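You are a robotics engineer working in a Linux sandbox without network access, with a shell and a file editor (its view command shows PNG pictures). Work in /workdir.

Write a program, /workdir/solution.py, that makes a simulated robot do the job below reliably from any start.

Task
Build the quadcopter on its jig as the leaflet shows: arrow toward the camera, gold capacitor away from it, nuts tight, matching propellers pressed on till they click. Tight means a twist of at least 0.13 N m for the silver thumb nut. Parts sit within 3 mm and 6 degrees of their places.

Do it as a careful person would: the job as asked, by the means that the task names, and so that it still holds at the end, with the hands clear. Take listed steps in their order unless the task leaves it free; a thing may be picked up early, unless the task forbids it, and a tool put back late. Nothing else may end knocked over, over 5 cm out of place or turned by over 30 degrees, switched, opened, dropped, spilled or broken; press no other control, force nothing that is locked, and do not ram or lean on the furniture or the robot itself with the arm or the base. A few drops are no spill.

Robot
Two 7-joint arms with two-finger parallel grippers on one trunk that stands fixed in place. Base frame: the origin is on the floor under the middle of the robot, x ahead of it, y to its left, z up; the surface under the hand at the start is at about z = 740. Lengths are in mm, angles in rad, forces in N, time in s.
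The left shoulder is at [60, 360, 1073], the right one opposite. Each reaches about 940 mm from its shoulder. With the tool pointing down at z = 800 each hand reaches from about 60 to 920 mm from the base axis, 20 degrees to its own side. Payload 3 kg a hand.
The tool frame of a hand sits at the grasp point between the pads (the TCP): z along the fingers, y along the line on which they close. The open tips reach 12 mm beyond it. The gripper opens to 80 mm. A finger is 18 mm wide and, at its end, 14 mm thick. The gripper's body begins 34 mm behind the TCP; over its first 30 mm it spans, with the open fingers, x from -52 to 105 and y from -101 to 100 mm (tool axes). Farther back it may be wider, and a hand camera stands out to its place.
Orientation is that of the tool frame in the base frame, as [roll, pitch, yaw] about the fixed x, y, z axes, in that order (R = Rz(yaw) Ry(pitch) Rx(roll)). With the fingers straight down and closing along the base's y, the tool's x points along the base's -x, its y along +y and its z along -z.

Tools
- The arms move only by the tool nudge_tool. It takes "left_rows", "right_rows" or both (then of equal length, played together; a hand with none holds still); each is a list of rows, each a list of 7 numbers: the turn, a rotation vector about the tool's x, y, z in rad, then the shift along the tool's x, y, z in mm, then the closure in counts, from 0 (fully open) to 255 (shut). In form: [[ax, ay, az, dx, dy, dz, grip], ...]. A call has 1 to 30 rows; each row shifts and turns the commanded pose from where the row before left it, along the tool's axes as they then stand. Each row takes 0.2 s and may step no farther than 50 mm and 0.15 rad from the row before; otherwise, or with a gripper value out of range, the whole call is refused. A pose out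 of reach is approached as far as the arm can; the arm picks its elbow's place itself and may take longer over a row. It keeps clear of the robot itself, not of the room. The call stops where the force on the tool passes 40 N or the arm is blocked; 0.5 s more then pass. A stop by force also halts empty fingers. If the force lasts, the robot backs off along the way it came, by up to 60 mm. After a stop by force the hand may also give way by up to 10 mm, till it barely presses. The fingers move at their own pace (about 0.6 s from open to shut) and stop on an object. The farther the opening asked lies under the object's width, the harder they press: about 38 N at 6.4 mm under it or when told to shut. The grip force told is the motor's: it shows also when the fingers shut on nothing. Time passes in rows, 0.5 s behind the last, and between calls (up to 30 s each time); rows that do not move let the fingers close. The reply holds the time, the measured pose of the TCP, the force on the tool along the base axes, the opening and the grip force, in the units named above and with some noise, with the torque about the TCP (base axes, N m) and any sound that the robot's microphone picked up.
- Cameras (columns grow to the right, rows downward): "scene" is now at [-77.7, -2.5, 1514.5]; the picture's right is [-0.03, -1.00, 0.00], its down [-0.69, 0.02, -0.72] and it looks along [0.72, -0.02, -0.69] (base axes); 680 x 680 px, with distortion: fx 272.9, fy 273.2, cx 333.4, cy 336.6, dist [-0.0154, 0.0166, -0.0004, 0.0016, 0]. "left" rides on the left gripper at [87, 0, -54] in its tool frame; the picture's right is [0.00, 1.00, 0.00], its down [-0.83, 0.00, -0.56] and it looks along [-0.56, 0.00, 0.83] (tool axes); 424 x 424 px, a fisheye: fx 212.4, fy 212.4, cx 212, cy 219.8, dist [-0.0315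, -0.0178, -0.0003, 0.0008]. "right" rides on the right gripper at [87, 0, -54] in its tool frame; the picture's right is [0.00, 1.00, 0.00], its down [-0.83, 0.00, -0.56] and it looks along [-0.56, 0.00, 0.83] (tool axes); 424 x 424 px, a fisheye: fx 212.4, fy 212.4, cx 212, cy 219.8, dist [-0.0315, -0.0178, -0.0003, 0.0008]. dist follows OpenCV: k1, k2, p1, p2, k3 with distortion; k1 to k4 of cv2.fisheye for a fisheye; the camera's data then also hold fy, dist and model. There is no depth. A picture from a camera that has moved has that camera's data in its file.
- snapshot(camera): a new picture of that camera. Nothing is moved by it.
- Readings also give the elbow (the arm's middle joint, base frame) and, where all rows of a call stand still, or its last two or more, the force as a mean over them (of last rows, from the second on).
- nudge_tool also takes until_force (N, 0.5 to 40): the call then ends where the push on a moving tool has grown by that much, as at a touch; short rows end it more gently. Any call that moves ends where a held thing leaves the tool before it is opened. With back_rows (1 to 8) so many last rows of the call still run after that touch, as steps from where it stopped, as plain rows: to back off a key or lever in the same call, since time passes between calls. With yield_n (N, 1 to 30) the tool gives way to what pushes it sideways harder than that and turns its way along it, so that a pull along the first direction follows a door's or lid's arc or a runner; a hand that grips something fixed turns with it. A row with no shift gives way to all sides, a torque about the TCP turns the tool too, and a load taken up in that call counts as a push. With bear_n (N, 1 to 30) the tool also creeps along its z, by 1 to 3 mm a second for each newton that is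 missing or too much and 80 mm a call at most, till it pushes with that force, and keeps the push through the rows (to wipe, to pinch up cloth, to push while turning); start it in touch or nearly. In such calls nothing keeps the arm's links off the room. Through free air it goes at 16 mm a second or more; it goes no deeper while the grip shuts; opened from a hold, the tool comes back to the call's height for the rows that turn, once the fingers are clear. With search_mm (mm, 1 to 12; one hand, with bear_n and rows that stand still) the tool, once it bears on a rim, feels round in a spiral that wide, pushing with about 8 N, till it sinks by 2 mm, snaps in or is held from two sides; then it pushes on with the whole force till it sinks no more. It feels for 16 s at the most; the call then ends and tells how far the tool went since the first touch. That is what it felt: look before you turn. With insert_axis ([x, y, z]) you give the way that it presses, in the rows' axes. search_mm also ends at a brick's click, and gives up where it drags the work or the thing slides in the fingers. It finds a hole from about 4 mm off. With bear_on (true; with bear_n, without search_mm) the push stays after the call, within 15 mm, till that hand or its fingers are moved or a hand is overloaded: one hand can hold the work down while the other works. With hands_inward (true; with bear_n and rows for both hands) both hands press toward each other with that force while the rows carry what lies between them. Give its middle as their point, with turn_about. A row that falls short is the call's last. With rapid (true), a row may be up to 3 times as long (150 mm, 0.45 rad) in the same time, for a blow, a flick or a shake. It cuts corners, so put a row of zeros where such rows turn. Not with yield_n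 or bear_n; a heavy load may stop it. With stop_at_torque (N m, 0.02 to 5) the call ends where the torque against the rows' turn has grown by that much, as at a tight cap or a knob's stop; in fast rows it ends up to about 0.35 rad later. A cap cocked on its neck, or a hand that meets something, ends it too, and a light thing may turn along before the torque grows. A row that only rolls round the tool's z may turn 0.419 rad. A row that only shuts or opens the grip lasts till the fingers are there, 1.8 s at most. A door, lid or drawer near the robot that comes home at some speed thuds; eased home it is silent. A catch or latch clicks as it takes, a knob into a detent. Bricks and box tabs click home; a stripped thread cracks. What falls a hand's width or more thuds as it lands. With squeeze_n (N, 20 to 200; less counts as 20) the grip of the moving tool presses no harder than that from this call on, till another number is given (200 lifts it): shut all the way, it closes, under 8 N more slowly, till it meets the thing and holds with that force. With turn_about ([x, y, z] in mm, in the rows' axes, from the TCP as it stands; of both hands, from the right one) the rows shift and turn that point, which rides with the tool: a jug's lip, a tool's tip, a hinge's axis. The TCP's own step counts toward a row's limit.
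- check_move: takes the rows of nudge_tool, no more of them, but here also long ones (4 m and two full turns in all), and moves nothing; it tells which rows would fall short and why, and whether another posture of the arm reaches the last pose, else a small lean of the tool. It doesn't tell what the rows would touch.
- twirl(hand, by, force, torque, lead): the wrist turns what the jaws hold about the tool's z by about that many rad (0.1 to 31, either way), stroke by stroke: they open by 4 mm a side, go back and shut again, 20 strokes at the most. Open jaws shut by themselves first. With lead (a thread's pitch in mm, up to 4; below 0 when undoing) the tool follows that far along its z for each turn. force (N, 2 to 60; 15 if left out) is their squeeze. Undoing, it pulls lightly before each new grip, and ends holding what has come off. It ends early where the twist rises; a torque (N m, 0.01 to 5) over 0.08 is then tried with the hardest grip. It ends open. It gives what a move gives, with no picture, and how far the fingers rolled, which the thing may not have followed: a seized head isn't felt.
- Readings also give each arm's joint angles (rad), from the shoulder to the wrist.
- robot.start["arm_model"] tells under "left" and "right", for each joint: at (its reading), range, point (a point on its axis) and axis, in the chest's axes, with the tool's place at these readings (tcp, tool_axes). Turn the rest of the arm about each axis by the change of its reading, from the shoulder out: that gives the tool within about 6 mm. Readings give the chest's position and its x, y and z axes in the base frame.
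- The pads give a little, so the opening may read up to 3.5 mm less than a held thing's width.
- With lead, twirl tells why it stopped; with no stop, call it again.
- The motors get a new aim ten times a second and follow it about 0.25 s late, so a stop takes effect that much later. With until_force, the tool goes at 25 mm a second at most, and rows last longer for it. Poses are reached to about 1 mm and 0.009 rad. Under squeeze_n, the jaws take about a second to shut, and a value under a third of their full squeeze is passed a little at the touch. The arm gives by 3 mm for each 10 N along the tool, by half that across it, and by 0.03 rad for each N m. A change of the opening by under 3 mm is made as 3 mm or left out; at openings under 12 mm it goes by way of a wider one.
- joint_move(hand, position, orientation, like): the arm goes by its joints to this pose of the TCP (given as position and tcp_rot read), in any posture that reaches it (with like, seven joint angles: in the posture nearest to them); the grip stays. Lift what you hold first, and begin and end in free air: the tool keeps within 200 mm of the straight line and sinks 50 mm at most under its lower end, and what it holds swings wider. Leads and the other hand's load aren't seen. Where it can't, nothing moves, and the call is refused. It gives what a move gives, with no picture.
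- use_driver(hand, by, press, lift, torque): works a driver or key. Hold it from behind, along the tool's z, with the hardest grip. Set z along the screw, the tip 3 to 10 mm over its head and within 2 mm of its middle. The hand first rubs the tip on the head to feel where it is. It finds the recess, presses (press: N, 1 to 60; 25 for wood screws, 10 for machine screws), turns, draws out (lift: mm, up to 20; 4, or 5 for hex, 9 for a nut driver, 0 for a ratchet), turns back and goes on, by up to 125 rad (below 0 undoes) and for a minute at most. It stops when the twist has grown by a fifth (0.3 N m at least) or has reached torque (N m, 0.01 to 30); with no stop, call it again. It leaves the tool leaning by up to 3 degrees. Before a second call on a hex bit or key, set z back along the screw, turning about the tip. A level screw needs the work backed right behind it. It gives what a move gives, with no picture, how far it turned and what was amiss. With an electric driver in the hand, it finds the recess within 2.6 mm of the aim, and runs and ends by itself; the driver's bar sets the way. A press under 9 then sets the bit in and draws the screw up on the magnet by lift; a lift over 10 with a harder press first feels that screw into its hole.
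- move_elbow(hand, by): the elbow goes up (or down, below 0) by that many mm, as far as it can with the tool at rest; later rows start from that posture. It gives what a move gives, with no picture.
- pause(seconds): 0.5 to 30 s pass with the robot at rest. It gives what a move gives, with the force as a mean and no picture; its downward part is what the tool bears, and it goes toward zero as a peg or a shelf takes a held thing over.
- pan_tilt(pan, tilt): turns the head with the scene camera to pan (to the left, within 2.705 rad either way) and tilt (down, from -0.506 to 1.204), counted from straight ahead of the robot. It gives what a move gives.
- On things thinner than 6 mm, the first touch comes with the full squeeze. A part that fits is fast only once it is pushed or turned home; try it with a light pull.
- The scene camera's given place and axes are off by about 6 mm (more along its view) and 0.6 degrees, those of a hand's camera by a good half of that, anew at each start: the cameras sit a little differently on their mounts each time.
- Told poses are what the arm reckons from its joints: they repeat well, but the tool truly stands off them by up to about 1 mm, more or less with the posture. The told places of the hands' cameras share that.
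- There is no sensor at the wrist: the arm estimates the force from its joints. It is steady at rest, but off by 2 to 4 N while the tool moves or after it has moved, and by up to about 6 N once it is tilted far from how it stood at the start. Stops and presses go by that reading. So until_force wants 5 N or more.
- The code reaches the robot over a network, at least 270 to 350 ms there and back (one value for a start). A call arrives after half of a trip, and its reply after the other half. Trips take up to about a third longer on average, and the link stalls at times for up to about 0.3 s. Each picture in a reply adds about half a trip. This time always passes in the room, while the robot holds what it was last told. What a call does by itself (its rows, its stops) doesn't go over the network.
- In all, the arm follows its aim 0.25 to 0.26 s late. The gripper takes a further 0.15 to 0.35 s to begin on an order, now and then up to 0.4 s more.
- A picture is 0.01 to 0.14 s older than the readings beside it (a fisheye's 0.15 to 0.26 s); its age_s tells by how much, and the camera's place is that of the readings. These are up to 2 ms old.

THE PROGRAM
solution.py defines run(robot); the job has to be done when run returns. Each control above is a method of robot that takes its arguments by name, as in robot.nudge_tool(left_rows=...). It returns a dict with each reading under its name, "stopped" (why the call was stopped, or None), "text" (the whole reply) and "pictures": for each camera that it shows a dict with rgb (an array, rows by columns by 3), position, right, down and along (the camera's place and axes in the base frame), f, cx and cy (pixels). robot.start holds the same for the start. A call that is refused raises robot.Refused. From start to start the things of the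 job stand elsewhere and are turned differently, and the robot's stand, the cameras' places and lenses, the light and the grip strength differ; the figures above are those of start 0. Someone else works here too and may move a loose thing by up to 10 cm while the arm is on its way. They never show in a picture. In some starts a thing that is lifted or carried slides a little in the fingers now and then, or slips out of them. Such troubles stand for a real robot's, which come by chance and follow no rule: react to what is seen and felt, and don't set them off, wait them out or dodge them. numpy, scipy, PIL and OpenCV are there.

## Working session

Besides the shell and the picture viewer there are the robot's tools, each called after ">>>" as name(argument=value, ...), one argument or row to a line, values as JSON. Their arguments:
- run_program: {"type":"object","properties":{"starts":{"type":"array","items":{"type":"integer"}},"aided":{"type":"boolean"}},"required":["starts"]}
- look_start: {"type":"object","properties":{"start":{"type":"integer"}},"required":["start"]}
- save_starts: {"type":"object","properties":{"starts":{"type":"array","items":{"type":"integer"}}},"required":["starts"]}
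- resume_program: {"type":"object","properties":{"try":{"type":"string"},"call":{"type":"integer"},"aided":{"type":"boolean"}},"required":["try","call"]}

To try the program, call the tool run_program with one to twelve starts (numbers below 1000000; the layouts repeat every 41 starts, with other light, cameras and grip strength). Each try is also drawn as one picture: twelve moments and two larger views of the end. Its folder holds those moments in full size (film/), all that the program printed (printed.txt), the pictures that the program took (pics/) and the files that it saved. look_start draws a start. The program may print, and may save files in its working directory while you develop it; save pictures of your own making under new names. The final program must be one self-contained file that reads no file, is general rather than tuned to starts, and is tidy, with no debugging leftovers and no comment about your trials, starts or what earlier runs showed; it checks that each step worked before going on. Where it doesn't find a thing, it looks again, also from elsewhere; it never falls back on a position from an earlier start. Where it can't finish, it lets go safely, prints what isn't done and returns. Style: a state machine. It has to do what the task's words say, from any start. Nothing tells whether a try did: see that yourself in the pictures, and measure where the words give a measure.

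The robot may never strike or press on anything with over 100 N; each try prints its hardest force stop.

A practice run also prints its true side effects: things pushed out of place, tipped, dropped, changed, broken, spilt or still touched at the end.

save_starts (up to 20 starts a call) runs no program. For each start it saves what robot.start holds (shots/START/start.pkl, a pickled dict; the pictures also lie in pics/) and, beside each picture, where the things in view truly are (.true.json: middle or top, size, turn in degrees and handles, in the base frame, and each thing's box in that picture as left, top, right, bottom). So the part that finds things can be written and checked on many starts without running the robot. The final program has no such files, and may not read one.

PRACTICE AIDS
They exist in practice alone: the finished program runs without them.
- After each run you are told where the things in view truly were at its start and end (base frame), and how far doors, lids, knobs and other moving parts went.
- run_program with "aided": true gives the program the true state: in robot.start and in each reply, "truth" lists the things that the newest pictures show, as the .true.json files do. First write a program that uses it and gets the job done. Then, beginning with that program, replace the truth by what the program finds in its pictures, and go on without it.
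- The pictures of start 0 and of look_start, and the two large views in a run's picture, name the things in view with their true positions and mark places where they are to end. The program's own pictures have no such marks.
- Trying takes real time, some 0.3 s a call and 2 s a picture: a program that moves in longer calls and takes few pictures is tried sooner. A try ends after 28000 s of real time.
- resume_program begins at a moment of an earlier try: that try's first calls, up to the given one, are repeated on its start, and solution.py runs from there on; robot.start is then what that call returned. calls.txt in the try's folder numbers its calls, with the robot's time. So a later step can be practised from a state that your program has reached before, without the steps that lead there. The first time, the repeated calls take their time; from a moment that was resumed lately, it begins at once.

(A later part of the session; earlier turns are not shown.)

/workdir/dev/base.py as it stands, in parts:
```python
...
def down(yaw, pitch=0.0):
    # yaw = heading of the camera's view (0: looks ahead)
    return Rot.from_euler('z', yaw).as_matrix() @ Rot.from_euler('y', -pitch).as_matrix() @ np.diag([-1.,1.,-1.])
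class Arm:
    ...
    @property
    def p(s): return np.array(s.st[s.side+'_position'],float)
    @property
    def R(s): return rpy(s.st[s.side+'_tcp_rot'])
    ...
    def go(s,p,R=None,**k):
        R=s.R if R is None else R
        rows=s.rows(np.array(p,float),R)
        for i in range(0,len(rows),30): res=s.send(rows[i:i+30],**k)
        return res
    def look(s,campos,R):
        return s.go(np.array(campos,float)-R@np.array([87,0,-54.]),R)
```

View /tmp/m.png

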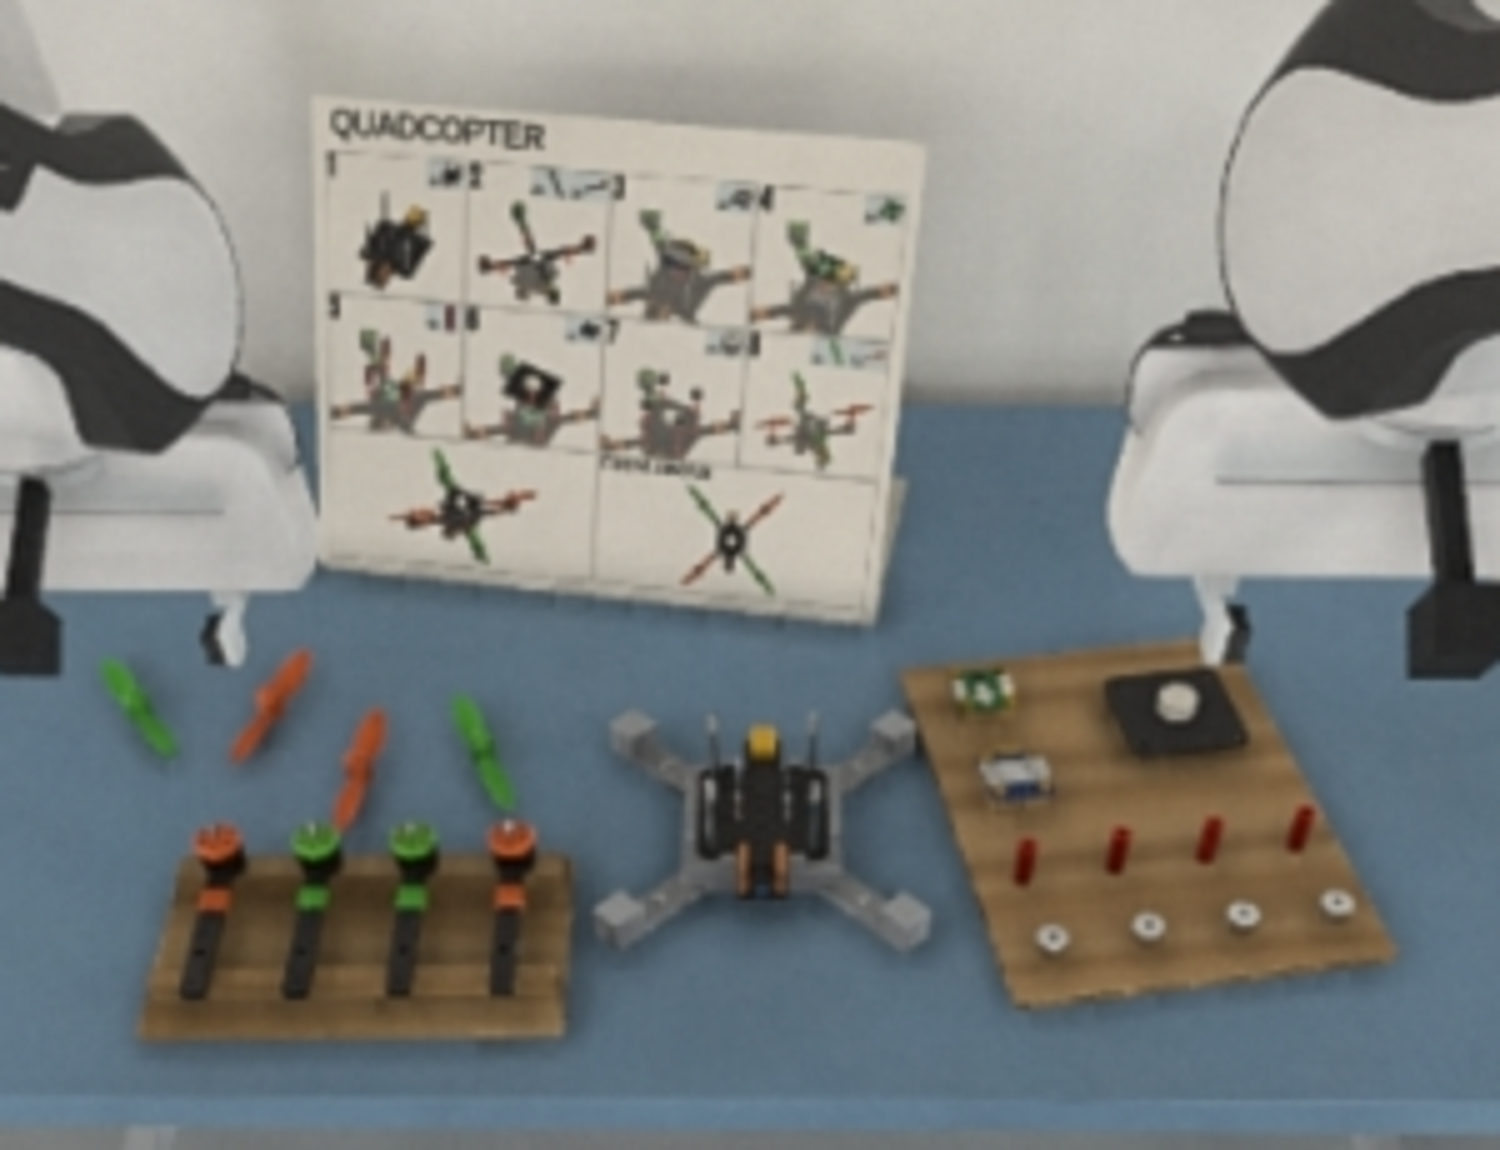

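```bash
cd /workdir; cat > dev/cam.py <<'EOF'
import numpy as np, cv2, json, pickle
from PIL import Image
def load(path):
    d=json.load(open(path.replace('.png','.json'))); d['rgb']=np.array(Image.open(path).convert('RGB'))
    for k in ['position','right','down','along','dist']: d[k]=np.array(d[k],float)
    return d
def axes(c):
    M=np.array([c['right'],c['down'],c['along']]).T
    u,_,vt=np.linalg.svd(M); return u@vt
def proj(c,P):
    P=np.asarray(P,float); q=(P-c['position'])@axes(c); x,y,z=q[...,0],q[...,1],q[...,2]; k=c['dist']
    if c['model']=='fisheye':
        r=np.hypot(x,y)+1e-9; t=np.arctan2(r,z); t2=t*t; s=t*(1+t2*(k[0]+t2*(k[1]+t2*(k[2]+t2*k[3]))))/r
        return np.stack([c['f']*x*s+c['cx'],c['fy']*y*s+c['cy']],-1)
    x=x/z;y=y/z;r2=x*x+y*y;s=1+k[0]*r2+k[1]*r2*r2+k[4]*r2**3
    return np.stack([c['f']*(x*s+2*k[2]*x*y+k[3]*(r2+2*x*x))+c['cx'],c['fy']*(y*s+k[2]*(r2+2*y*y)+2*k[3]*x*y)+c['cy']],-1)
def ray(c,uv):
    uv=np.asarray(uv,float); k=c['dist']
    if c['model']=='fisheye':
        x=(uv[...,0]-c['cx'])/c['f']; y=(uv[...,1]-c['cy'])/c['fy']; td=np.hypot(x,y)+1e-9; t=td.copy()
        for _ in range(15):
            t2=t*t; t=td/(1+t2*(k[0]+t2*(k[1]+t2*(k[2]+t2*k[3]))))
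        d=np.stack([x/td*np.sin(t),y/td*np.sin(t),np.cos(t)],-1)
    else:
        K=np.array([[c['f'],0,c['cx']],[0,c['fy'],c['cy']],[0,0,1]])
        n=cv2.undistortPoints(uv.reshape(-1,1,2),K,np.array(k)).reshape(uv.shape)
        d=np.concatenate([n,np.ones(n.shape[:-1]+(1,))],-1); d/=np.linalg.norm(d,axis=-1,keepdims=True)
    return d@axes(c).T
def hit(c,uv,z):
    d=ray(c,uv); return c['position']+d*((z-c['position'][2])/d[...,2])[...,None]
def tri(obs):
    A=np.zeros((3,3));b=np.zeros(3)
    for c,uv in obs:
        d=ray(c,uv);M=np.eye(3)-np.outer(d,d);A+=M;b+=M@c['position']
    return np.linalg.solve(A,b)
def plane(c,o,ex,ey,nx,ny,res,interp=cv2.INTER_CUBIC):
    i,j=np.meshgrid(np.arange(nx)-nx/2,np.arange(ny)-ny/2)
    P=np.asarray(o,float)+res*(i[...,None]*np.asarray(ex,float)+j[...,None]*np.asarray(ey,float))
    uv=proj(c,P).astype(np.float32)
    return cv2.remap(c['rgb'],uv[...,0],uv[...,1],interp)
def persp(c,target,half_mm,n=800):
    t=np.asarray(target,float); d=t-c['position']; d/=np.linalg.norm(d)
    ex=np.cross(d,[0,0,1.]); 
    if np.linalg.norm(ex)<0.05: ex=np.array([0,-1.,0])
    ex/=np.linalg.norm(ex); ey=np.cross(d,ex)
    return plane(c,t,ex,ey,n,n,2*half_mm/n)
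def sheet(ims,cols,path='/tmp/m.png'):
    h=max(i.shape[0] for i in ims); w=max(i.shape[1] for i in ims); rows=(len(ims)+cols-1)//cols
    W=np.zeros((rows*h,cols*w,3),np.uint8)
    for n,i in enumerate(ims):
        if i.ndim==2: i=np.dstack([i]*3)
        W[n//cols*h:n//cols*h+i.shape[0],n%cols*w:n%cols*w+i.shape[1]]=i
    Image.fromarray(W).save(path)
EOF
cd dev; python3 - <<'EOF'
from cam import *
c=load('../shots/1/pics/000_scene.png')
f=lambda u,v:(180+u/5-0.5,100+v/5-0.5)
for p in [(322,568),(875,625),(900,480),(763,830),(630,735),(900,735),(615,915),(905,915)]: print(hit(c,f(*p),740).round(), hit(c,f(*p),770).round())
for z in (900,950,1000): print(hit(c,f(312,98),z).round(),hit(c,f(925,145),z).round())
EOF
```

```text
[1056.  342.  740.] [1011.  328.  770.]
[984. -77. 740.] [941. -74. 770.]
[1174. -103.  740.] [1125.  -99.  770.]
[763.   5. 740.] [729.   5. 770.]
[859.  97. 740.] [822.  93. 770.]
[859. -89. 740.] [822. -86. 770.]
[684.  98. 740.] [654.  94. 770.]
[684. -85. 740.] [654. -81. 770.]
[1480.  384.  900.] [1389. -123.  900.]
[1350.  352.  950.] [1267. -113.  950.]
[1219.  320. 1000.] [1144. -102. 1000.]
```

```bash
cd /workdir; cat > dev/e1.py <<'EOF'
def run(robot):
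    st=dict(robot.start); L=Arm(robot,'left',st); R=Arm(robot,'right',st)
    print(robot.start.get('truth'))
    print([a for a in dir(robot) if not a.startswith('__')])
    r=R.go([560,-350,1050],down(0)); print(r['text']); print(r.keys(), list(r.get('pictures',{}).keys()))
    r=L.look([780,170,930],down(-0.17,0.75)); print(r['text'])
    r=robot.snapshot(camera='left'); print(r['text'], r.keys())
    for z in (960,900):
      for y in (270,165,60):
        r=L.look([900+(y-165)*0.17-(960-z)*0.3,y,z],down(-0.17,0.75)); print(r['left_position'],r['stopped'])
    r=L.look([780,170,950],down(-0.17,0.75))
    r=L.go([600,100,1000],down(0))
    for cp in ([600,5,950],[660,5,900],[720,5,900],[760,5,900]):
        L.look(cp,down(0))
    for y,cp in ((-1.0,[700,100,880]),(-1.57,[760,110,880]),(-1.57,[760,40,900])):
        r=L.look(cp,down(y)); print(r['text'])
    L.go([700,100,1000],down(0))
    for cp in ([600,245,900],[620,185,870],[560,185,850],[740,230,860],[790,230,860]):
        L.look(cp,down(0))
    L.go([600,300,1000],down(0))
    for cp in ([580,-190,850],[640,-190,850],[720,-165,850],[760,-165,850],[810,-150,850],[780,-280,860]):
        R.look(cp,down(0))
    R.go([600,-300,1000],down(0))
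EOF
cat dev/base.py dev/e1.py > solution.py
```

```text
(no output)
```

>>> run_program(
  starts=[1],
  aided=true,
)

```text
start 1: the program ran to its end; ended at 54 s after 32 calls; force stops 0; side effects: none; picture: runs/004_start1/film.png
truly, at the start (base frame, mm): orange motor arm middle [650.0, 333.0, 778.0], turned 1.0 degrees; green motor arm middle [651.0, 273.0, 778.0], turned 1.0 degrees; orange motor arm middle [653.0, 153.0, 778.0], turned 1.0 degrees; green motor arm middle [652.0, 213.0, 778.0], turned 1.0 degrees; speed controller middle [789.0, -164.0, 763.0], turned -80.0 degrees; flight controller middle [874.0, -149.0, 763.0], turned -80.0 degrees; top plate middle [856.0, -279.0, 765.0], turned -80.0 degrees; red sleeve middle [704.0, -164.0, 763.0], turned -80.0 degrees; red sleeve middle [714.0, -223.0, 763.0], turned -80.0 degrees; red sleeve middle [725.0, -282.0, 763.0], turned -80.0 degrees; red sleeve middle [735.0, -341.0, 763.0], turned -80.0 degrees; small orange propeller middle [876.0, 341.0, 750.0], turned -14.0 degrees; small green propeller middle [874.0, 433.0, 750.0], turned 34.0 degrees; small orange propeller middle [809.0, 270.0, 750.0], turned -4.0 degrees; small green propeller middle [828.0, 189.0, 750.0], turned 22.0 degrees; silver thumb nut middle [640.0, -175.0, 755.0], turned -170.0 degrees
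truly, at the end (base frame, mm): orange motor arm middle [650.0, 333.0, 778.0], turned 1.0 degrees; green motor arm middle [651.0, 273.0, 778.0], turned 1.0 degrees; orange motor arm middle [718.0, 158.0, 778.0], turned 8.0 degrees; green motor arm middle [652.0, 213.0, 778.0], turned 1.0 degrees; speed controller middle [789.0, -164.0, 763.0], turned -80.0 degrees; flight controller middle [874.0, -149.0, 763.0], turned -80.0 degrees; top plate middle [856.0, -279.0, 765.0], turned -80.0 degrees; red sleeve middle [704.0, -164.0, 763.0], turned -80.0 degrees; red sleeve middle [714.0, -223.0, 763.0], turned -80.0 degrees; red sleeve middle [725.0, -282.0, 763.0], turned -80.0 degrees; red sleeve middle [735.0, -341.0, 763.0], turned -80.0 degrees; small orange propeller middle [876.0, 341.0, 750.0], turned -14.0 degrees; small green propeller middle [874.0, 433.0, 750.0], turned 34.0 degrees; small orange propeller middle [809.0, 270.0, 750.0], turned -4.0 degrees; small green propeller middle [830.0, 190.0, 750.0], turned 28.0 degrees; silver thumb nut middle [640.0, -175.0, 755.0], turned -170.0 degrees
 969.9] None
[972.4, 208.7, 971.1] None
[972.4, 210.9, 968.9] None
[971.7, 204.0, 963.0] None
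[969.6, 194.2, 960.3] None
clock: 23.3
left_position: [746.9, 25.6, 826.0]
left_tcp_rot: [3.14, 0.0, 2.142]
left_force: [0.6, -1.1, 2.3]
left_moment: [0.4, 0.16, -0.02]
left_finger_gap: 80.0
left_gripper_force: 0.1
left_joint angles: [0.375, 0.998, 0.12, 1.159, -0.122, 0.99, -0.492]
left_elbow: [345.0, 236.9, 1175.0]
right_position: [560.2, -350.4, 1050.0]
right_tcp_rot: [3.142, 0.0, -3.142]
right_force: [1.3, 1.2, -0.2]
right_moment: [-0.23, 0.13, 0.04]
right_finger_gap: 80.0
right_gripper_force: 0.0
right_joint angles: [0.007, -0.117, 0.012, 2.262, 0.002, 0.997, 0.019]
right_elbow: [105.1, -359.0, 1396.0]
left joints allow a turn about the tool's z of: [3.316, -2.793]
chest position: [-0.2, -0.1, 1073.1]
chest axes: [[1.0, 0.0, 0.0], [0.0, 1.0, 0.0], [0.0, 0.0, 1.0]]
head pan, tilt: [0.0, 0.935]
clock: 25.1
left_position: [760.2, 23.6, 826.2]
left_tcp_rot: [-3.138, 0.002, 1.576]
left_force: [-0.7, -2.7, 2.8]
left_moment: [0.35, -0.13, 0.06]
left_finger_gap: 80.0
left_gripper_force: 0.0
left_joint angles: [0.321, 1.072, 0.215, 1.037, -0.213, 1.054, -1.035]
left_elbow: [354.1, 243.1, 1154.0]
right_position: [560.3, -350.3, 1050.0]
right_tcp_rot: [3.142, 0.0, -3.142]
right_force: [1.1, 1.2, 0.0]
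right_moment: [-0.27, 0.19, 0.01]
right_finger_gap: 80.0
right_gripper_force: 0.1
right_joint angles: [0.007, -0.117, 0.012, 2.262, 0.002, 0.997, 0.019]
right_elbow: [105.1, -359.0, 1396.0]
left joints allow a turn about the tool's z of: [2.793, -3.316]
chest position: [-0.2, -0.2, 1073.1]
chest axes: [[1.0, 0.0, 0.0], [0.0, 1.0, 0.0001], [0.0, -0.0001, 1.0]]
head pan, tilt: [0.0, 0.935]
clock: 26.7
left_position: [758.1, -46.4, 845.1]
left_tcp_rot: [3.136, 0.002, 1.571]
left_force: [0.7, -2.3, 0.5]
left_moment: [0.48, 0.05, 0.2]
left_finger_gap: 80.0
left_gripper_force: 0.1
left_joint angles: [0.476, 1.367, 0.202, 0.436, -0.204, 1.344, -1.007]
left_elbow: [342.0, 196.0, 1057.8]
right_position: [560.3, -350.3, 1050.0]
right_tcp_rot: [3.142, 0.0, -3.142]
right_force: [0.7, 0.5, 0.8]
right_moment: [-0.1, 0.04, 0.08]
right_finger_gap: 80.0
right_gripper_force: 0.0
right_joint angles: [0.007, -0.117, 0.012, 2.262, 0.002, 0.997, 0.019]
right_elbow: [105.1, -359.0, 1396.0]
left joints allow a turn about the tool's z of: [0.0, 0.0]
chest position: [-0.2, -0.2, 1073.1]
chest axes: [[1.0, -0.0001, -0.0001], [0.0001, 1.0, 0.0001], [0.0001, -0.0001, 1.0]]
head pan, tilt: [0.0, 0.935]
```

View /workdir/runs/004_start1/film.png

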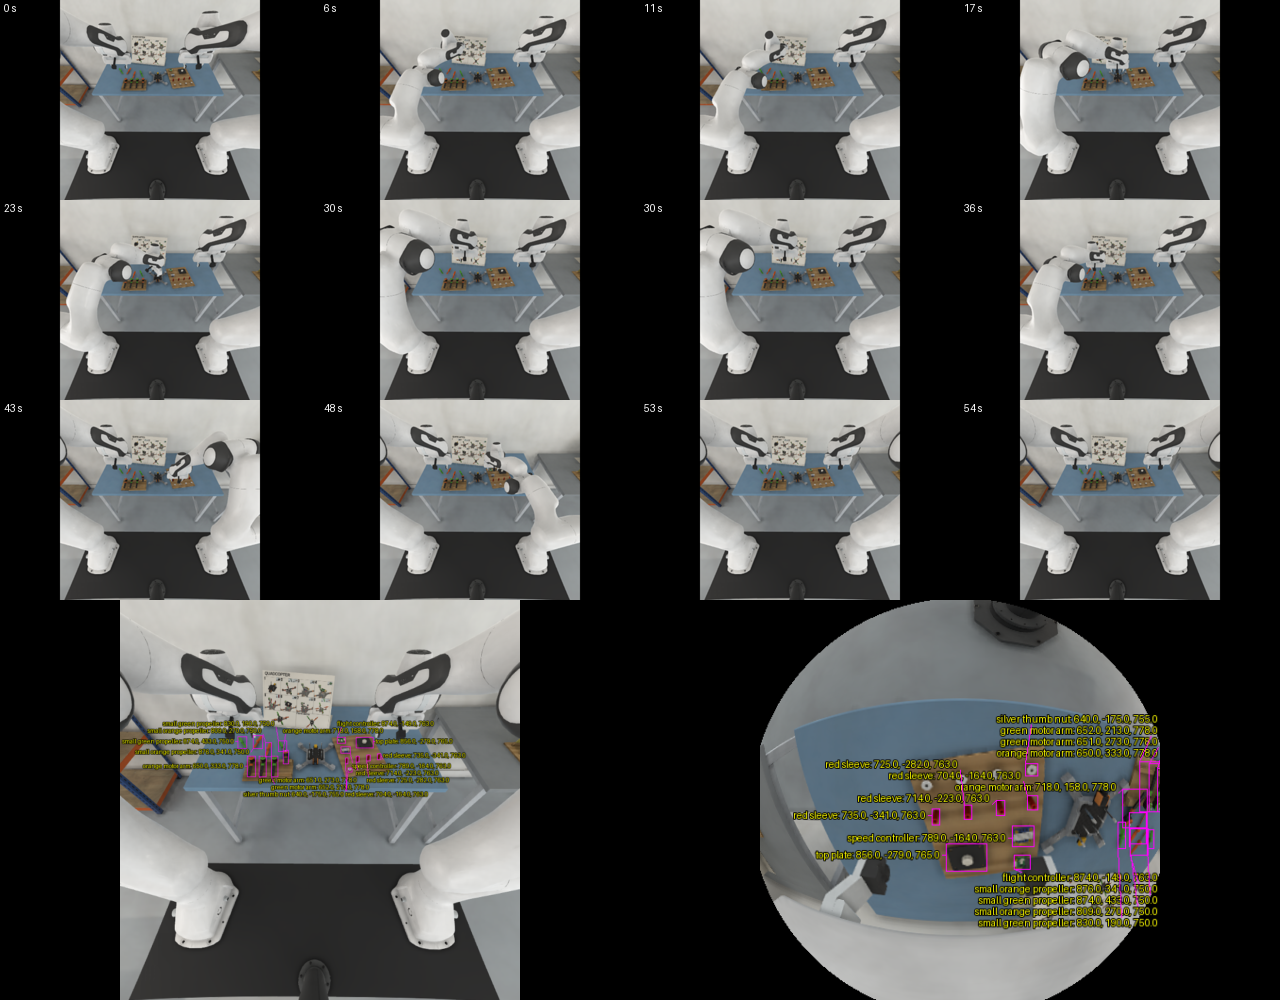

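```bash
cd /workdir/runs/004_start1; ls . pics film | head -120 | tr '\n' ' '; cat calls.txt | cut -c1-200; head -c 4500 printed.txt | tail -c 4300 | grep -v "^right_\|chest" | cut -c1-900
```

```text
.: calls.txt film film.png pics printed.txt solution.py  film: 00_0s.png 01_6s.png 02_11s.png 03_17s.png 04_23s.png 05_30s.png 06_30s.png 07_36s.png 08_43s.png 09_48s.png 10_53s.png 11_54s.png  pics: 000_left.json 000_left.png 000_right.json 000_right.png 000_scene.json 000_scene.png 003_left.json 003_left.png 1 1.5 s nudge_tool
2 3.9 s nudge_tool
3 4.2 s snapshot
4 6.1 s nudge_tool
5 7.1 s nudge_tool
6 8.1 s nudge_tool
7 9.2 s nudge_tool
8 10.2 s nudge_tool
9 11.2 s nudge_tool
10 13.1 s nudge_tool
11 15.3 s nudge_tool
12 16.9 s nudge_tool
13 18.2 s nudge_tool
14 19.8 s nudge_tool
15 20.8 s nudge_tool
16 23.3 s nudge_tool
17 25.1 s nudge_tool
18 26.7 s nudge_tool
19 30.0 s nudge_tool
20 31.8 s nudge_tool
21 33.0 s nudge_tool
22 34.3 s nudge_tool
23 36.1 s nudge_tool
24 37.4 s nudge_tool
25 40.5 s nudge_tool
26 42.9 s nudge_tool
27 44.1 s nudge_tool
28 45.4 s nudge_tool
29 47.1 s nudge_tool
30 48.3 s nudge_tool
31 49.8 s nudge_tool
32 53.5 s nudge_tool
78.0], 'size': [126.0, 28.0, 33.0], 'yaw': 1.0, 'tilt': 0, 'foot_top_z': [762.0, 795.0]}, {'name': 'orange motor arm', 'centre': [653.0, 153.0, 778.0], 'size': [126.0, 28.0, 33.0], 'yaw': 1.0, 'tilt': 0, 'foot_top_z': [762.0, 795.0]}, {'name': 'green motor arm', 'centre': [652.0, 213.0, 778.0], 'size': [126.0, 28.0, 33.0], 'yaw': 1.0, 'tilt': 0, 'foot_top_z': [762.0, 795.0]}, {'name': 'speed controller', 'centre': [789.0, -164.0, 763.0], 'size': [42.0, 50.0, 10.0], 'yaw': -80.0, 'tilt': 0, 'foot_top_z': [758.0, 767.0]}, {'name': 'flight controller', 'centre': [874.0, -149.0, 763.0], 'size': [39.0, 39.0, 10.0], 'yaw': -80.0, 'tilt':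 0, 'foot_top_z': [758.0, 767.0]}, {'name': 'top plate', 'centre': [856.0, -279.0, 765.0], 'size': [82.0, 82.0, 15.0], 'yaw': -80.0, 'tilt': 0, 'foot_top_z': [758.0, 773.0]}, {'name': 'red sleeve', 'centre': [704.0, -164.0, 763.0], 'size': [12.0, 12.0, 30.0], '
['Refused', '_answer', '_n', 'start']
clock: 1.5
left_position: [587.3, 298.7, 1011.9]
left_tcp_rot: [-3.141, 0.002, -3.142]
left_force: [-0.6, -0.3, 0.4]
left_moment: [0.1, -0.01, 0.01]
left_finger_gap: 80.0
left_gripper_force: 0.1
left_joint angles: [0.096, 0.017, 0.021, 2.21, 0.0, 0.915, 0.117]
left_elbow: [148.2, 350.0, 1387.1]
right joints allow a turn about the tool's z of: [2.094, -3.665]
head pan, tilt: [0.0, 0.935]
clock: 3.9
left_position: [878.2, 153.0, 950.2]
left_tcp_rot: [3.139, 0.745, 2.97]
left_force: [-0.1, 0.5, 1.7]
left_moment: [0.15, 0.12, -0.05]
left_finger_gap: 80.0
left_gripper_force: 0.0
left_joint angles: [0.265, 0.84, -0.038, 1.414, -0.18, 0.148, 0.248]
left_elbow: [341.0, 286.8, 1223.0]
left joints allow a turn about the tool's z of: [4.363, -2.618]
head pan, tilt: [0.0, 0.935]
taken dict_keys(['stopped', 'text', 'taken', 'truth', 'pictures'])
[973.8,
```

```bash
cd /workdir; cat > dev/e1.py <<'EOF'
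def run(robot):
    st=dict(robot.start); L=Arm(robot,'left',st); R=Arm(robot,'right',st)
    def S(A):
        robot.pause(seconds=0.5)
        r=robot.snapshot(camera=A.side); print(r['pictures'][A.side]['position'], [ (t['name'],t['centre']) for t in r['truth'] if t['name']=='orange motor arm'])
    r=R.go([560,-350,1050],down(0))
    L.look([780,170,930],down(-0.17,0.75)); S(L)
    for z in (950,880):
      for y in (270,165,70):
        r=L.look([865+(y-165)*0.25-(950-z)*0.1,y,z],down(-0.17,0.75)); S(L)
    r=L.look([780,170,950],down(-0.17,0.75))
    r=L.go([600,100,1000],down(0))
    for cp in ([600,5,950],[620,5,880],[670,5,880],[720,5,880]):
        L.look(cp,down(0));S(L)
    for y,cp in ((-0.8,[680,80,870]),(-1.57,[760,110,870]),(-1.57,[760,60,880])):
        r=L.look(cp,down(y)); S(L)
    L.go([700,100,1000],down(0))
    for cp in ([600,245,900],[620,245,870],[560,245,870],[740,230,840],[790,230,840]):
        L.look(cp,down(0));S(L)
    L.go([600,300,1000],down(0))
    for cp in ([580,-190,850],[650,-190,850],[720,-165,850],[760,-165,850],[800,-150,850],[780,-280,860]):
        R.look(cp,down(0));S(R)
    for cp in ([760,-110,870],):
        R.go([700,-200,950]);R.look(cp,down(1.57));S(R)
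    R.go([600,-300,1000],down(0))
EOF
cat dev/base.py dev/e1.py > solution.py
```

```text
(no output)
```

>>> run_program(
  starts=[1],
  aided=true,
)

```text
start 1: the program ran to its end; ended at 108 s after 85 calls; force stops 0; side effects: none; picture: runs/005_start1/film.png
truly, at the start (base frame, mm): orange motor arm middle [650.0, 333.0, 778.0], turned 1.0 degrees; green motor arm middle [651.0, 273.0, 778.0], turned 1.0 degrees; orange motor arm middle [653.0, 153.0, 778.0], turned 1.0 degrees; green motor arm middle [652.0, 213.0, 778.0], turned 1.0 degrees; speed controller middle [789.0, -164.0, 763.0], turned -80.0 degrees; flight controller middle [874.0, -149.0, 763.0], turned -80.0 degrees; top plate middle [856.0, -279.0, 765.0], turned -80.0 degrees; red sleeve middle [704.0, -164.0, 763.0], turned -80.0 degrees; red sleeve middle [714.0, -223.0, 763.0], turned -80.0 degrees; red sleeve middle [725.0, -282.0, 763.0], turned -80.0 degrees; red sleeve middle [735.0, -341.0, 763.0], turned -80.0 degrees; small orange propeller middle [876.0, 341.0, 750.0], turned -14.0 degrees; small green propeller middle [874.0, 433.0, 750.0], turned 34.0 degrees; small orange propeller middle [809.0, 270.0, 750.0], turned -4.0 degrees; small green propeller middle [828.0, 189.0, 750.0], turned 22.0 degrees; silver thumb nut middle [640.0, -175.0, 755.0], turned -170.0 degrees
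truly, at the end (base frame, mm): orange motor arm middle [650.0, 333.0, 778.0], turned 1.0 degrees; green motor arm middle [651.0, 273.0, 778.0], turned 1.0 degrees; orange motor arm middle [653.0, 153.0, 778.0], turned 1.0 degrees; green motor arm middle [652.0, 213.0, 778.0], turned 1.0 degrees; speed controller middle [789.0, -164.0, 763.0], turned -80.0 degrees; flight controller middle [874.0, -149.0, 763.0], turned -80.0 degrees; top plate middle [856.0, -279.0, 765.0], turned -80.0 degrees; red sleeve middle [704.0, -164.0, 763.0], turned -80.0 degrees; red sleeve middle [714.0, -223.0, 763.0], turned -80.0 degrees; red sleeve middle [725.0, -282.0, 763.0], turned -80.0 degrees; red sleeve middle [735.0, -341.0, 763.0], turned -80.0 degrees; small orange propeller middle [876.0, 341.0, 750.0], turned -14.0 degrees; small green propeller middle [874.0, 433.0, 750.0], turned 34.0 degrees; small orange propeller middle [809.0, 270.0, 750.0], turned -4.0 degrees; small green propeller middle [828.0, 189.0, 750.0], turned 22.0 degrees; silver thumb nut middle [640.0, -175.0, 755.0], turned -170.0 degrees
 motor arm', [653.0, 153.0, 778.0])]
[870.7 217.7 905.3] [('orange motor arm', [650.0, 333.0, 778.0]), ('orange motor arm', [653.0, 153.0, 778.0])]
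[857.  165.2 880. ] [('orange motor arm', [650.0, 333.0, 778.0]), ('orange motor arm', [653.0, 153.0, 778.0])]
[851.6 144.4 880.7] [('orange motor arm', [650.0, 333.0, 778.0]), ('orange motor arm', [653.0, 153.0, 778.0])]
[601.4   5.  949.3] [('orange motor arm', [650.0, 333.0, 778.0]), ('orange motor arm', [653.0, 153.0, 778.0])]
[620.4   6.1 879. ] [('orange motor arm', [650.0, 333.0, 778.0]), ('orange motor arm', [653.0, 153.0, 778.0])]
[670.7   5.1 879.5] [('orange motor arm', [650.0, 333.0, 778.0]), ('orange motor arm', [653.0, 153.0, 778.0])]
[698.    5.6 879.6] [('orange motor arm', [650.0, 333.0, 778.0]), ('orange motor arm', [653.0, 153.0, 778.0])]
[679.8  78.9 869.6] [('orange motor arm', [650.0, 333.0, 778.0]), ('orange motor arm', [653.0, 153.0, 778.0])]
[759.3 110.  868.6] [('orange motor arm', [650.0, 333.0, 778.0]), ('orange motor arm', [653.0, 153.0, 778.0])]
[759.7  60.6 879.6] [('orange motor arm', [650.0, 333.0, 778.0]), ('orange motor arm', [653.0, 153.0, 778.0])]
[601.2 245.7 898.7] [('orange motor arm', [650.0, 333.0, 778.0]), ('orange motor arm', [653.0, 153.0, 778.0])]
[620.8 245.5 869.3] [('orange motor arm', [650.0, 333.0, 778.0]), ('orange motor arm', [653.0, 153.0, 778.0])]
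[560.4 244.5 868.4] [('orange motor arm', [650.0, 333.0, 778.0]), ('orange motor arm', [653.0, 153.0, 778.0])]
[740.8 229.9 839.2] [('orange motor arm', [650.0, 333.0, 778.0]), ('orange motor arm', [653.0, 153.0, 778.0])]
[765.3 230.2 839.6] [('orange motor arm', [650.0, 333.0, 778.0]), ('orange motor arm', [653.0, 153.0, 778.0])]
[ 580.1 -189.1  850.4] [('orange motor arm', [650.0, 333.0, 778.0]), ('orange motor arm', [653.0, 153.0, 778.0])]
[ 649.5 -189.7  849.4] [('orange motor arm', [650.0, 333.0, 778.0]), ('orange motor arm', [653.0, 153.0, 778.0])]
[ 719.9 -164.4  849.7] [('orange motor arm', [650.0, 333.0, 778.0]), ('orange motor arm', [653.0, 153.0, 778.0])]
[ 752.8 -165.1  848.9] [('orange motor arm', [650.0, 333.0, 778.0]), ('orange motor arm', [653.0, 153.0, 778.0])]
[ 753.8 -165.2  848.7] [('orange motor arm', [650.0, 333.0, 778.0]), ('orange motor arm', [653.0, 153.0, 778.0])]
[ 768.8 -241.9  856.7] [('orange motor arm', [650.0, 333.0, 778.0]), ('orange motor arm', [653.0, 153.0, 778.0])]
[ 759.7 -109.2  869.2] [('orange motor arm', [650.0, 333.0, 778.0]), ('orange motor arm', [653.0, 153.0, 778.0])]
```

```bash
cd /workdir/dev; ls ../runs/005_start1/pics/*.png | tr '\n' ' '; python3 - <<'EOF'
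from cam import *
import glob
fs=sorted(glob.glob('../runs/005_start1/pics/*.png'))[3:]
b0=np.array([1056,342,740.]);b1=np.array([984,-77,740.])
cs=[load(f) for f in fs]
sheet([cv2.resize(c['rgb'][::-1,::-1],None,fx=1.6,fy=1.6,interpolation=cv2.INTER_CUBIC) for c in cs[:6]],3)
EOF
```

```text
../runs/005_start1/pics/000_left.png ../runs/005_start1/pics/000_right.png ../runs/005_start1/pics/000_scene.png ../runs/005_start1/pics/005_left.png ../runs/005_start1/pics/008_left.png ../runs/005_start1/pics/012_left.png ../runs/005_start1/pics/015_left.png ../runs/005_start1/pics/019_left.png ../runs/005_start1/pics/022_left.png ../runs/005_start1/pics/026_left.png ../runs/005_start1/pics/032_left.png ../runs/005_start1/pics/036_left.png ../runs/005_start1/pics/039_left.png ../runs/005_start1/pics/043_left.png ../runs/005_start1/pics/047_left.png ../runs/005_start1/pics/050_left.png ../runs/005_start1/pics/054_left.png ../runs/005_start1/pics/059_left.png ../runs/005_start1/pics/063_left.png ../runs/005_start1/pics/066_left.png ../runs/005_start1/pics/070_left.png ../runs/005_start1/pics/073_left.png ../runs/005_start1/pics/078_right.png ../runs/005_start1/pics/082_right.png ../runs/005_start1/pics/085_right.png ../runs/005_start1/pics/089_right.png ../runs/005_start1/pics/092_right.png ../runs/005_start1/pics/096_right.png ../runs/005_start1/pics/101_right.png 
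```

View /tmp/m.png

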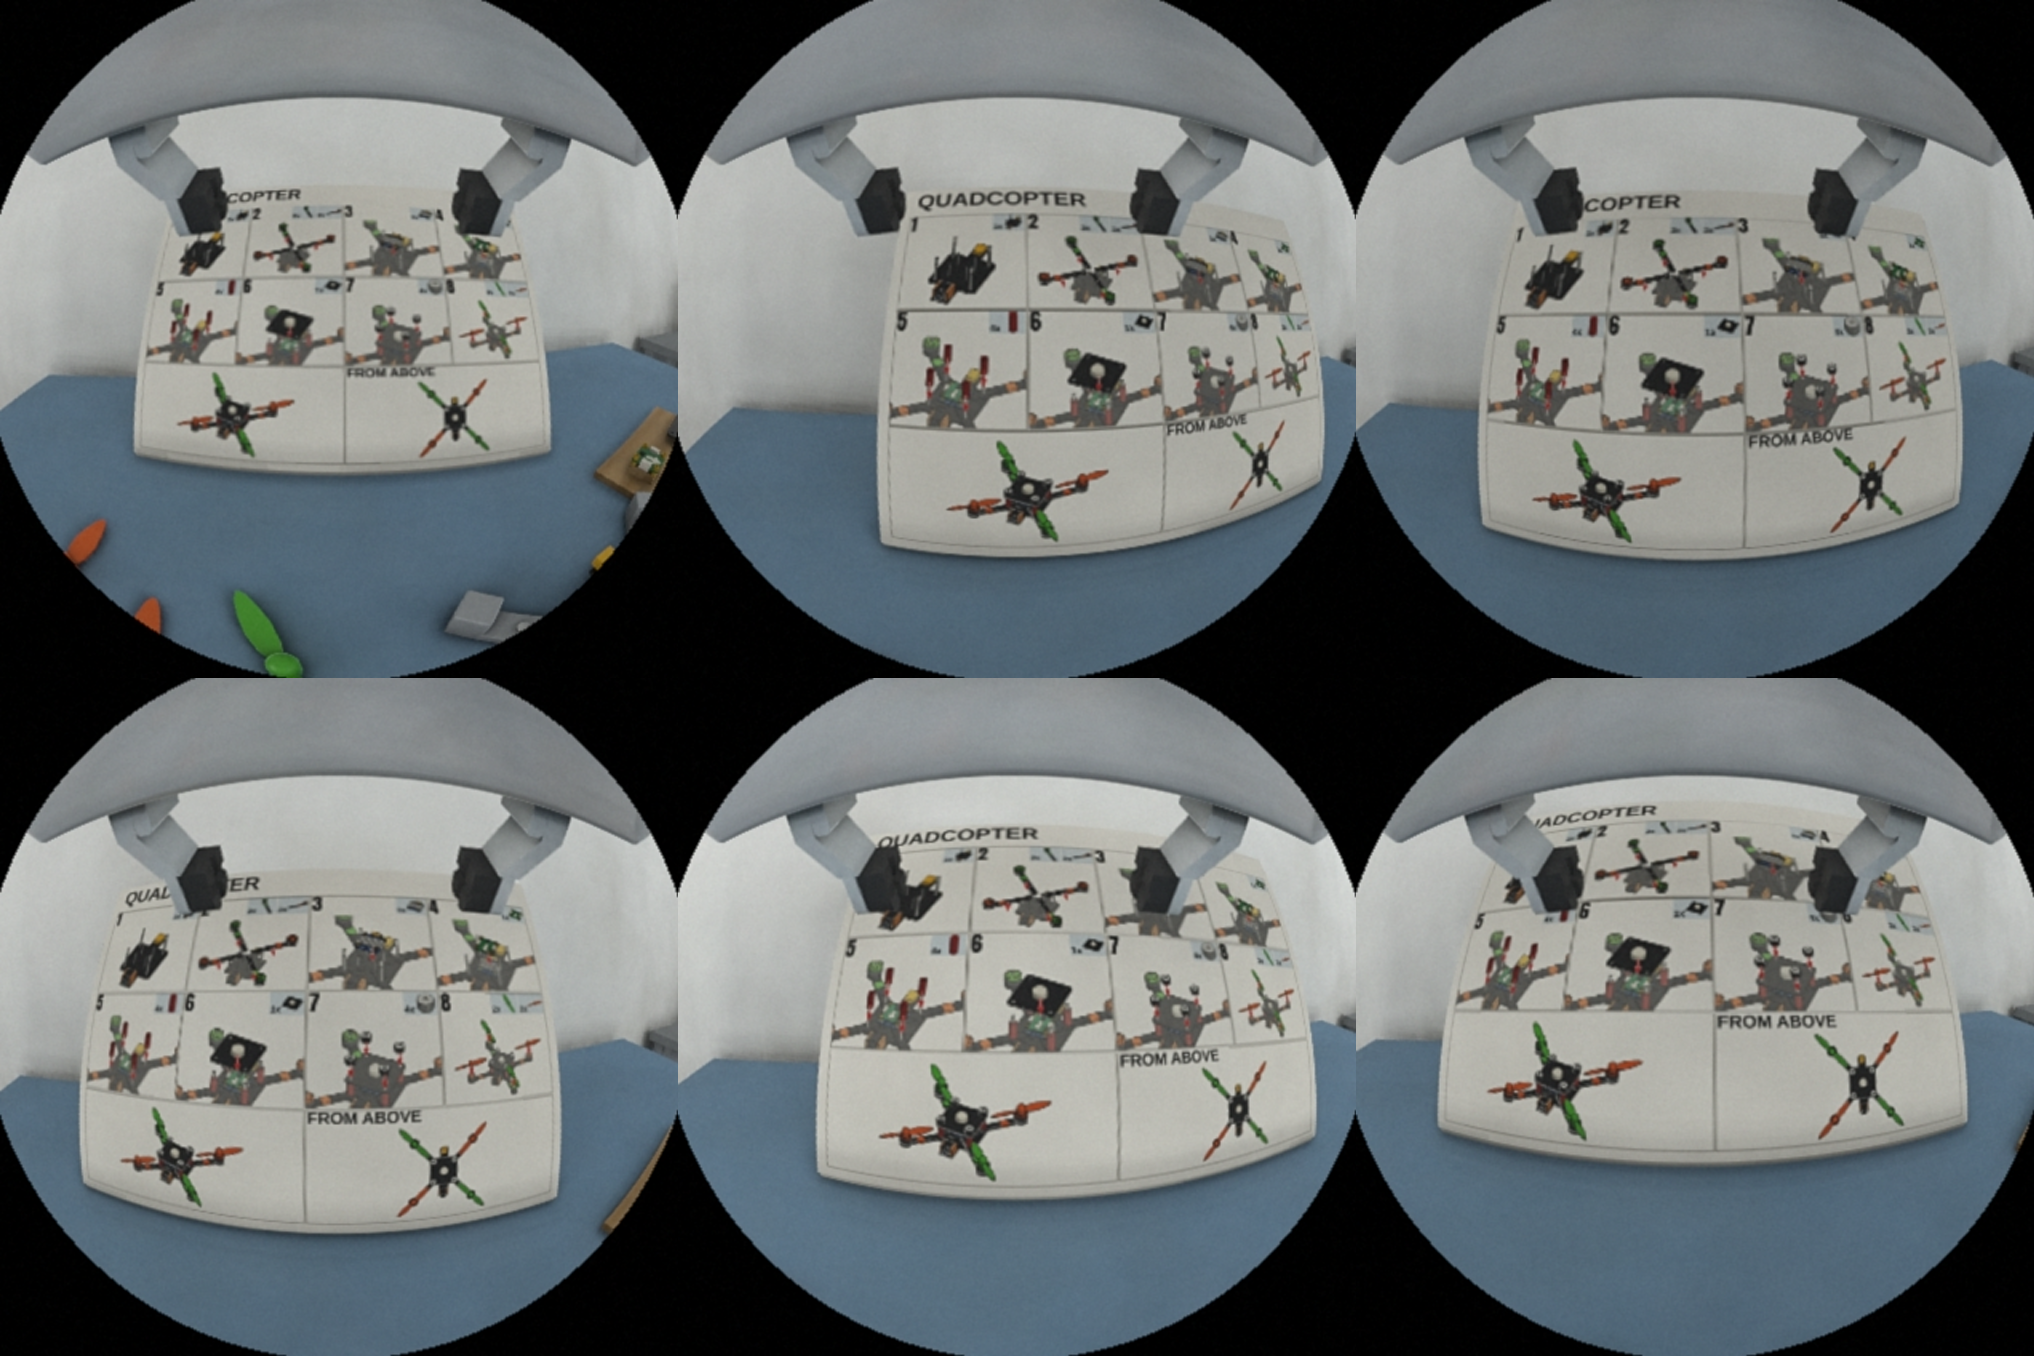

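```bash
cd /workdir/dev; python3 - <<'EOF'
from cam import *
import glob
fs=sorted(glob.glob('../runs/005_start1/pics/*.png'))[3:]
cs=[load(f) for f in fs]
im=cs[3]['rgb'][::-1,::-1][115:350,45:360]
Image.fromarray(cv2.resize(im,None,fx=5,fy=5,interpolation=cv2.INTER_LANCZOS4)).save('/tmp/a.png')
sheet([cv2.resize(c['rgb'][::-1,::-1][90:400,60:370],None,fx=2.1,fy=2.1,interpolation=cv2.INTER_CUBIC) for c in cs[8:14]],3)
EOF
```

```text
(no output)
```

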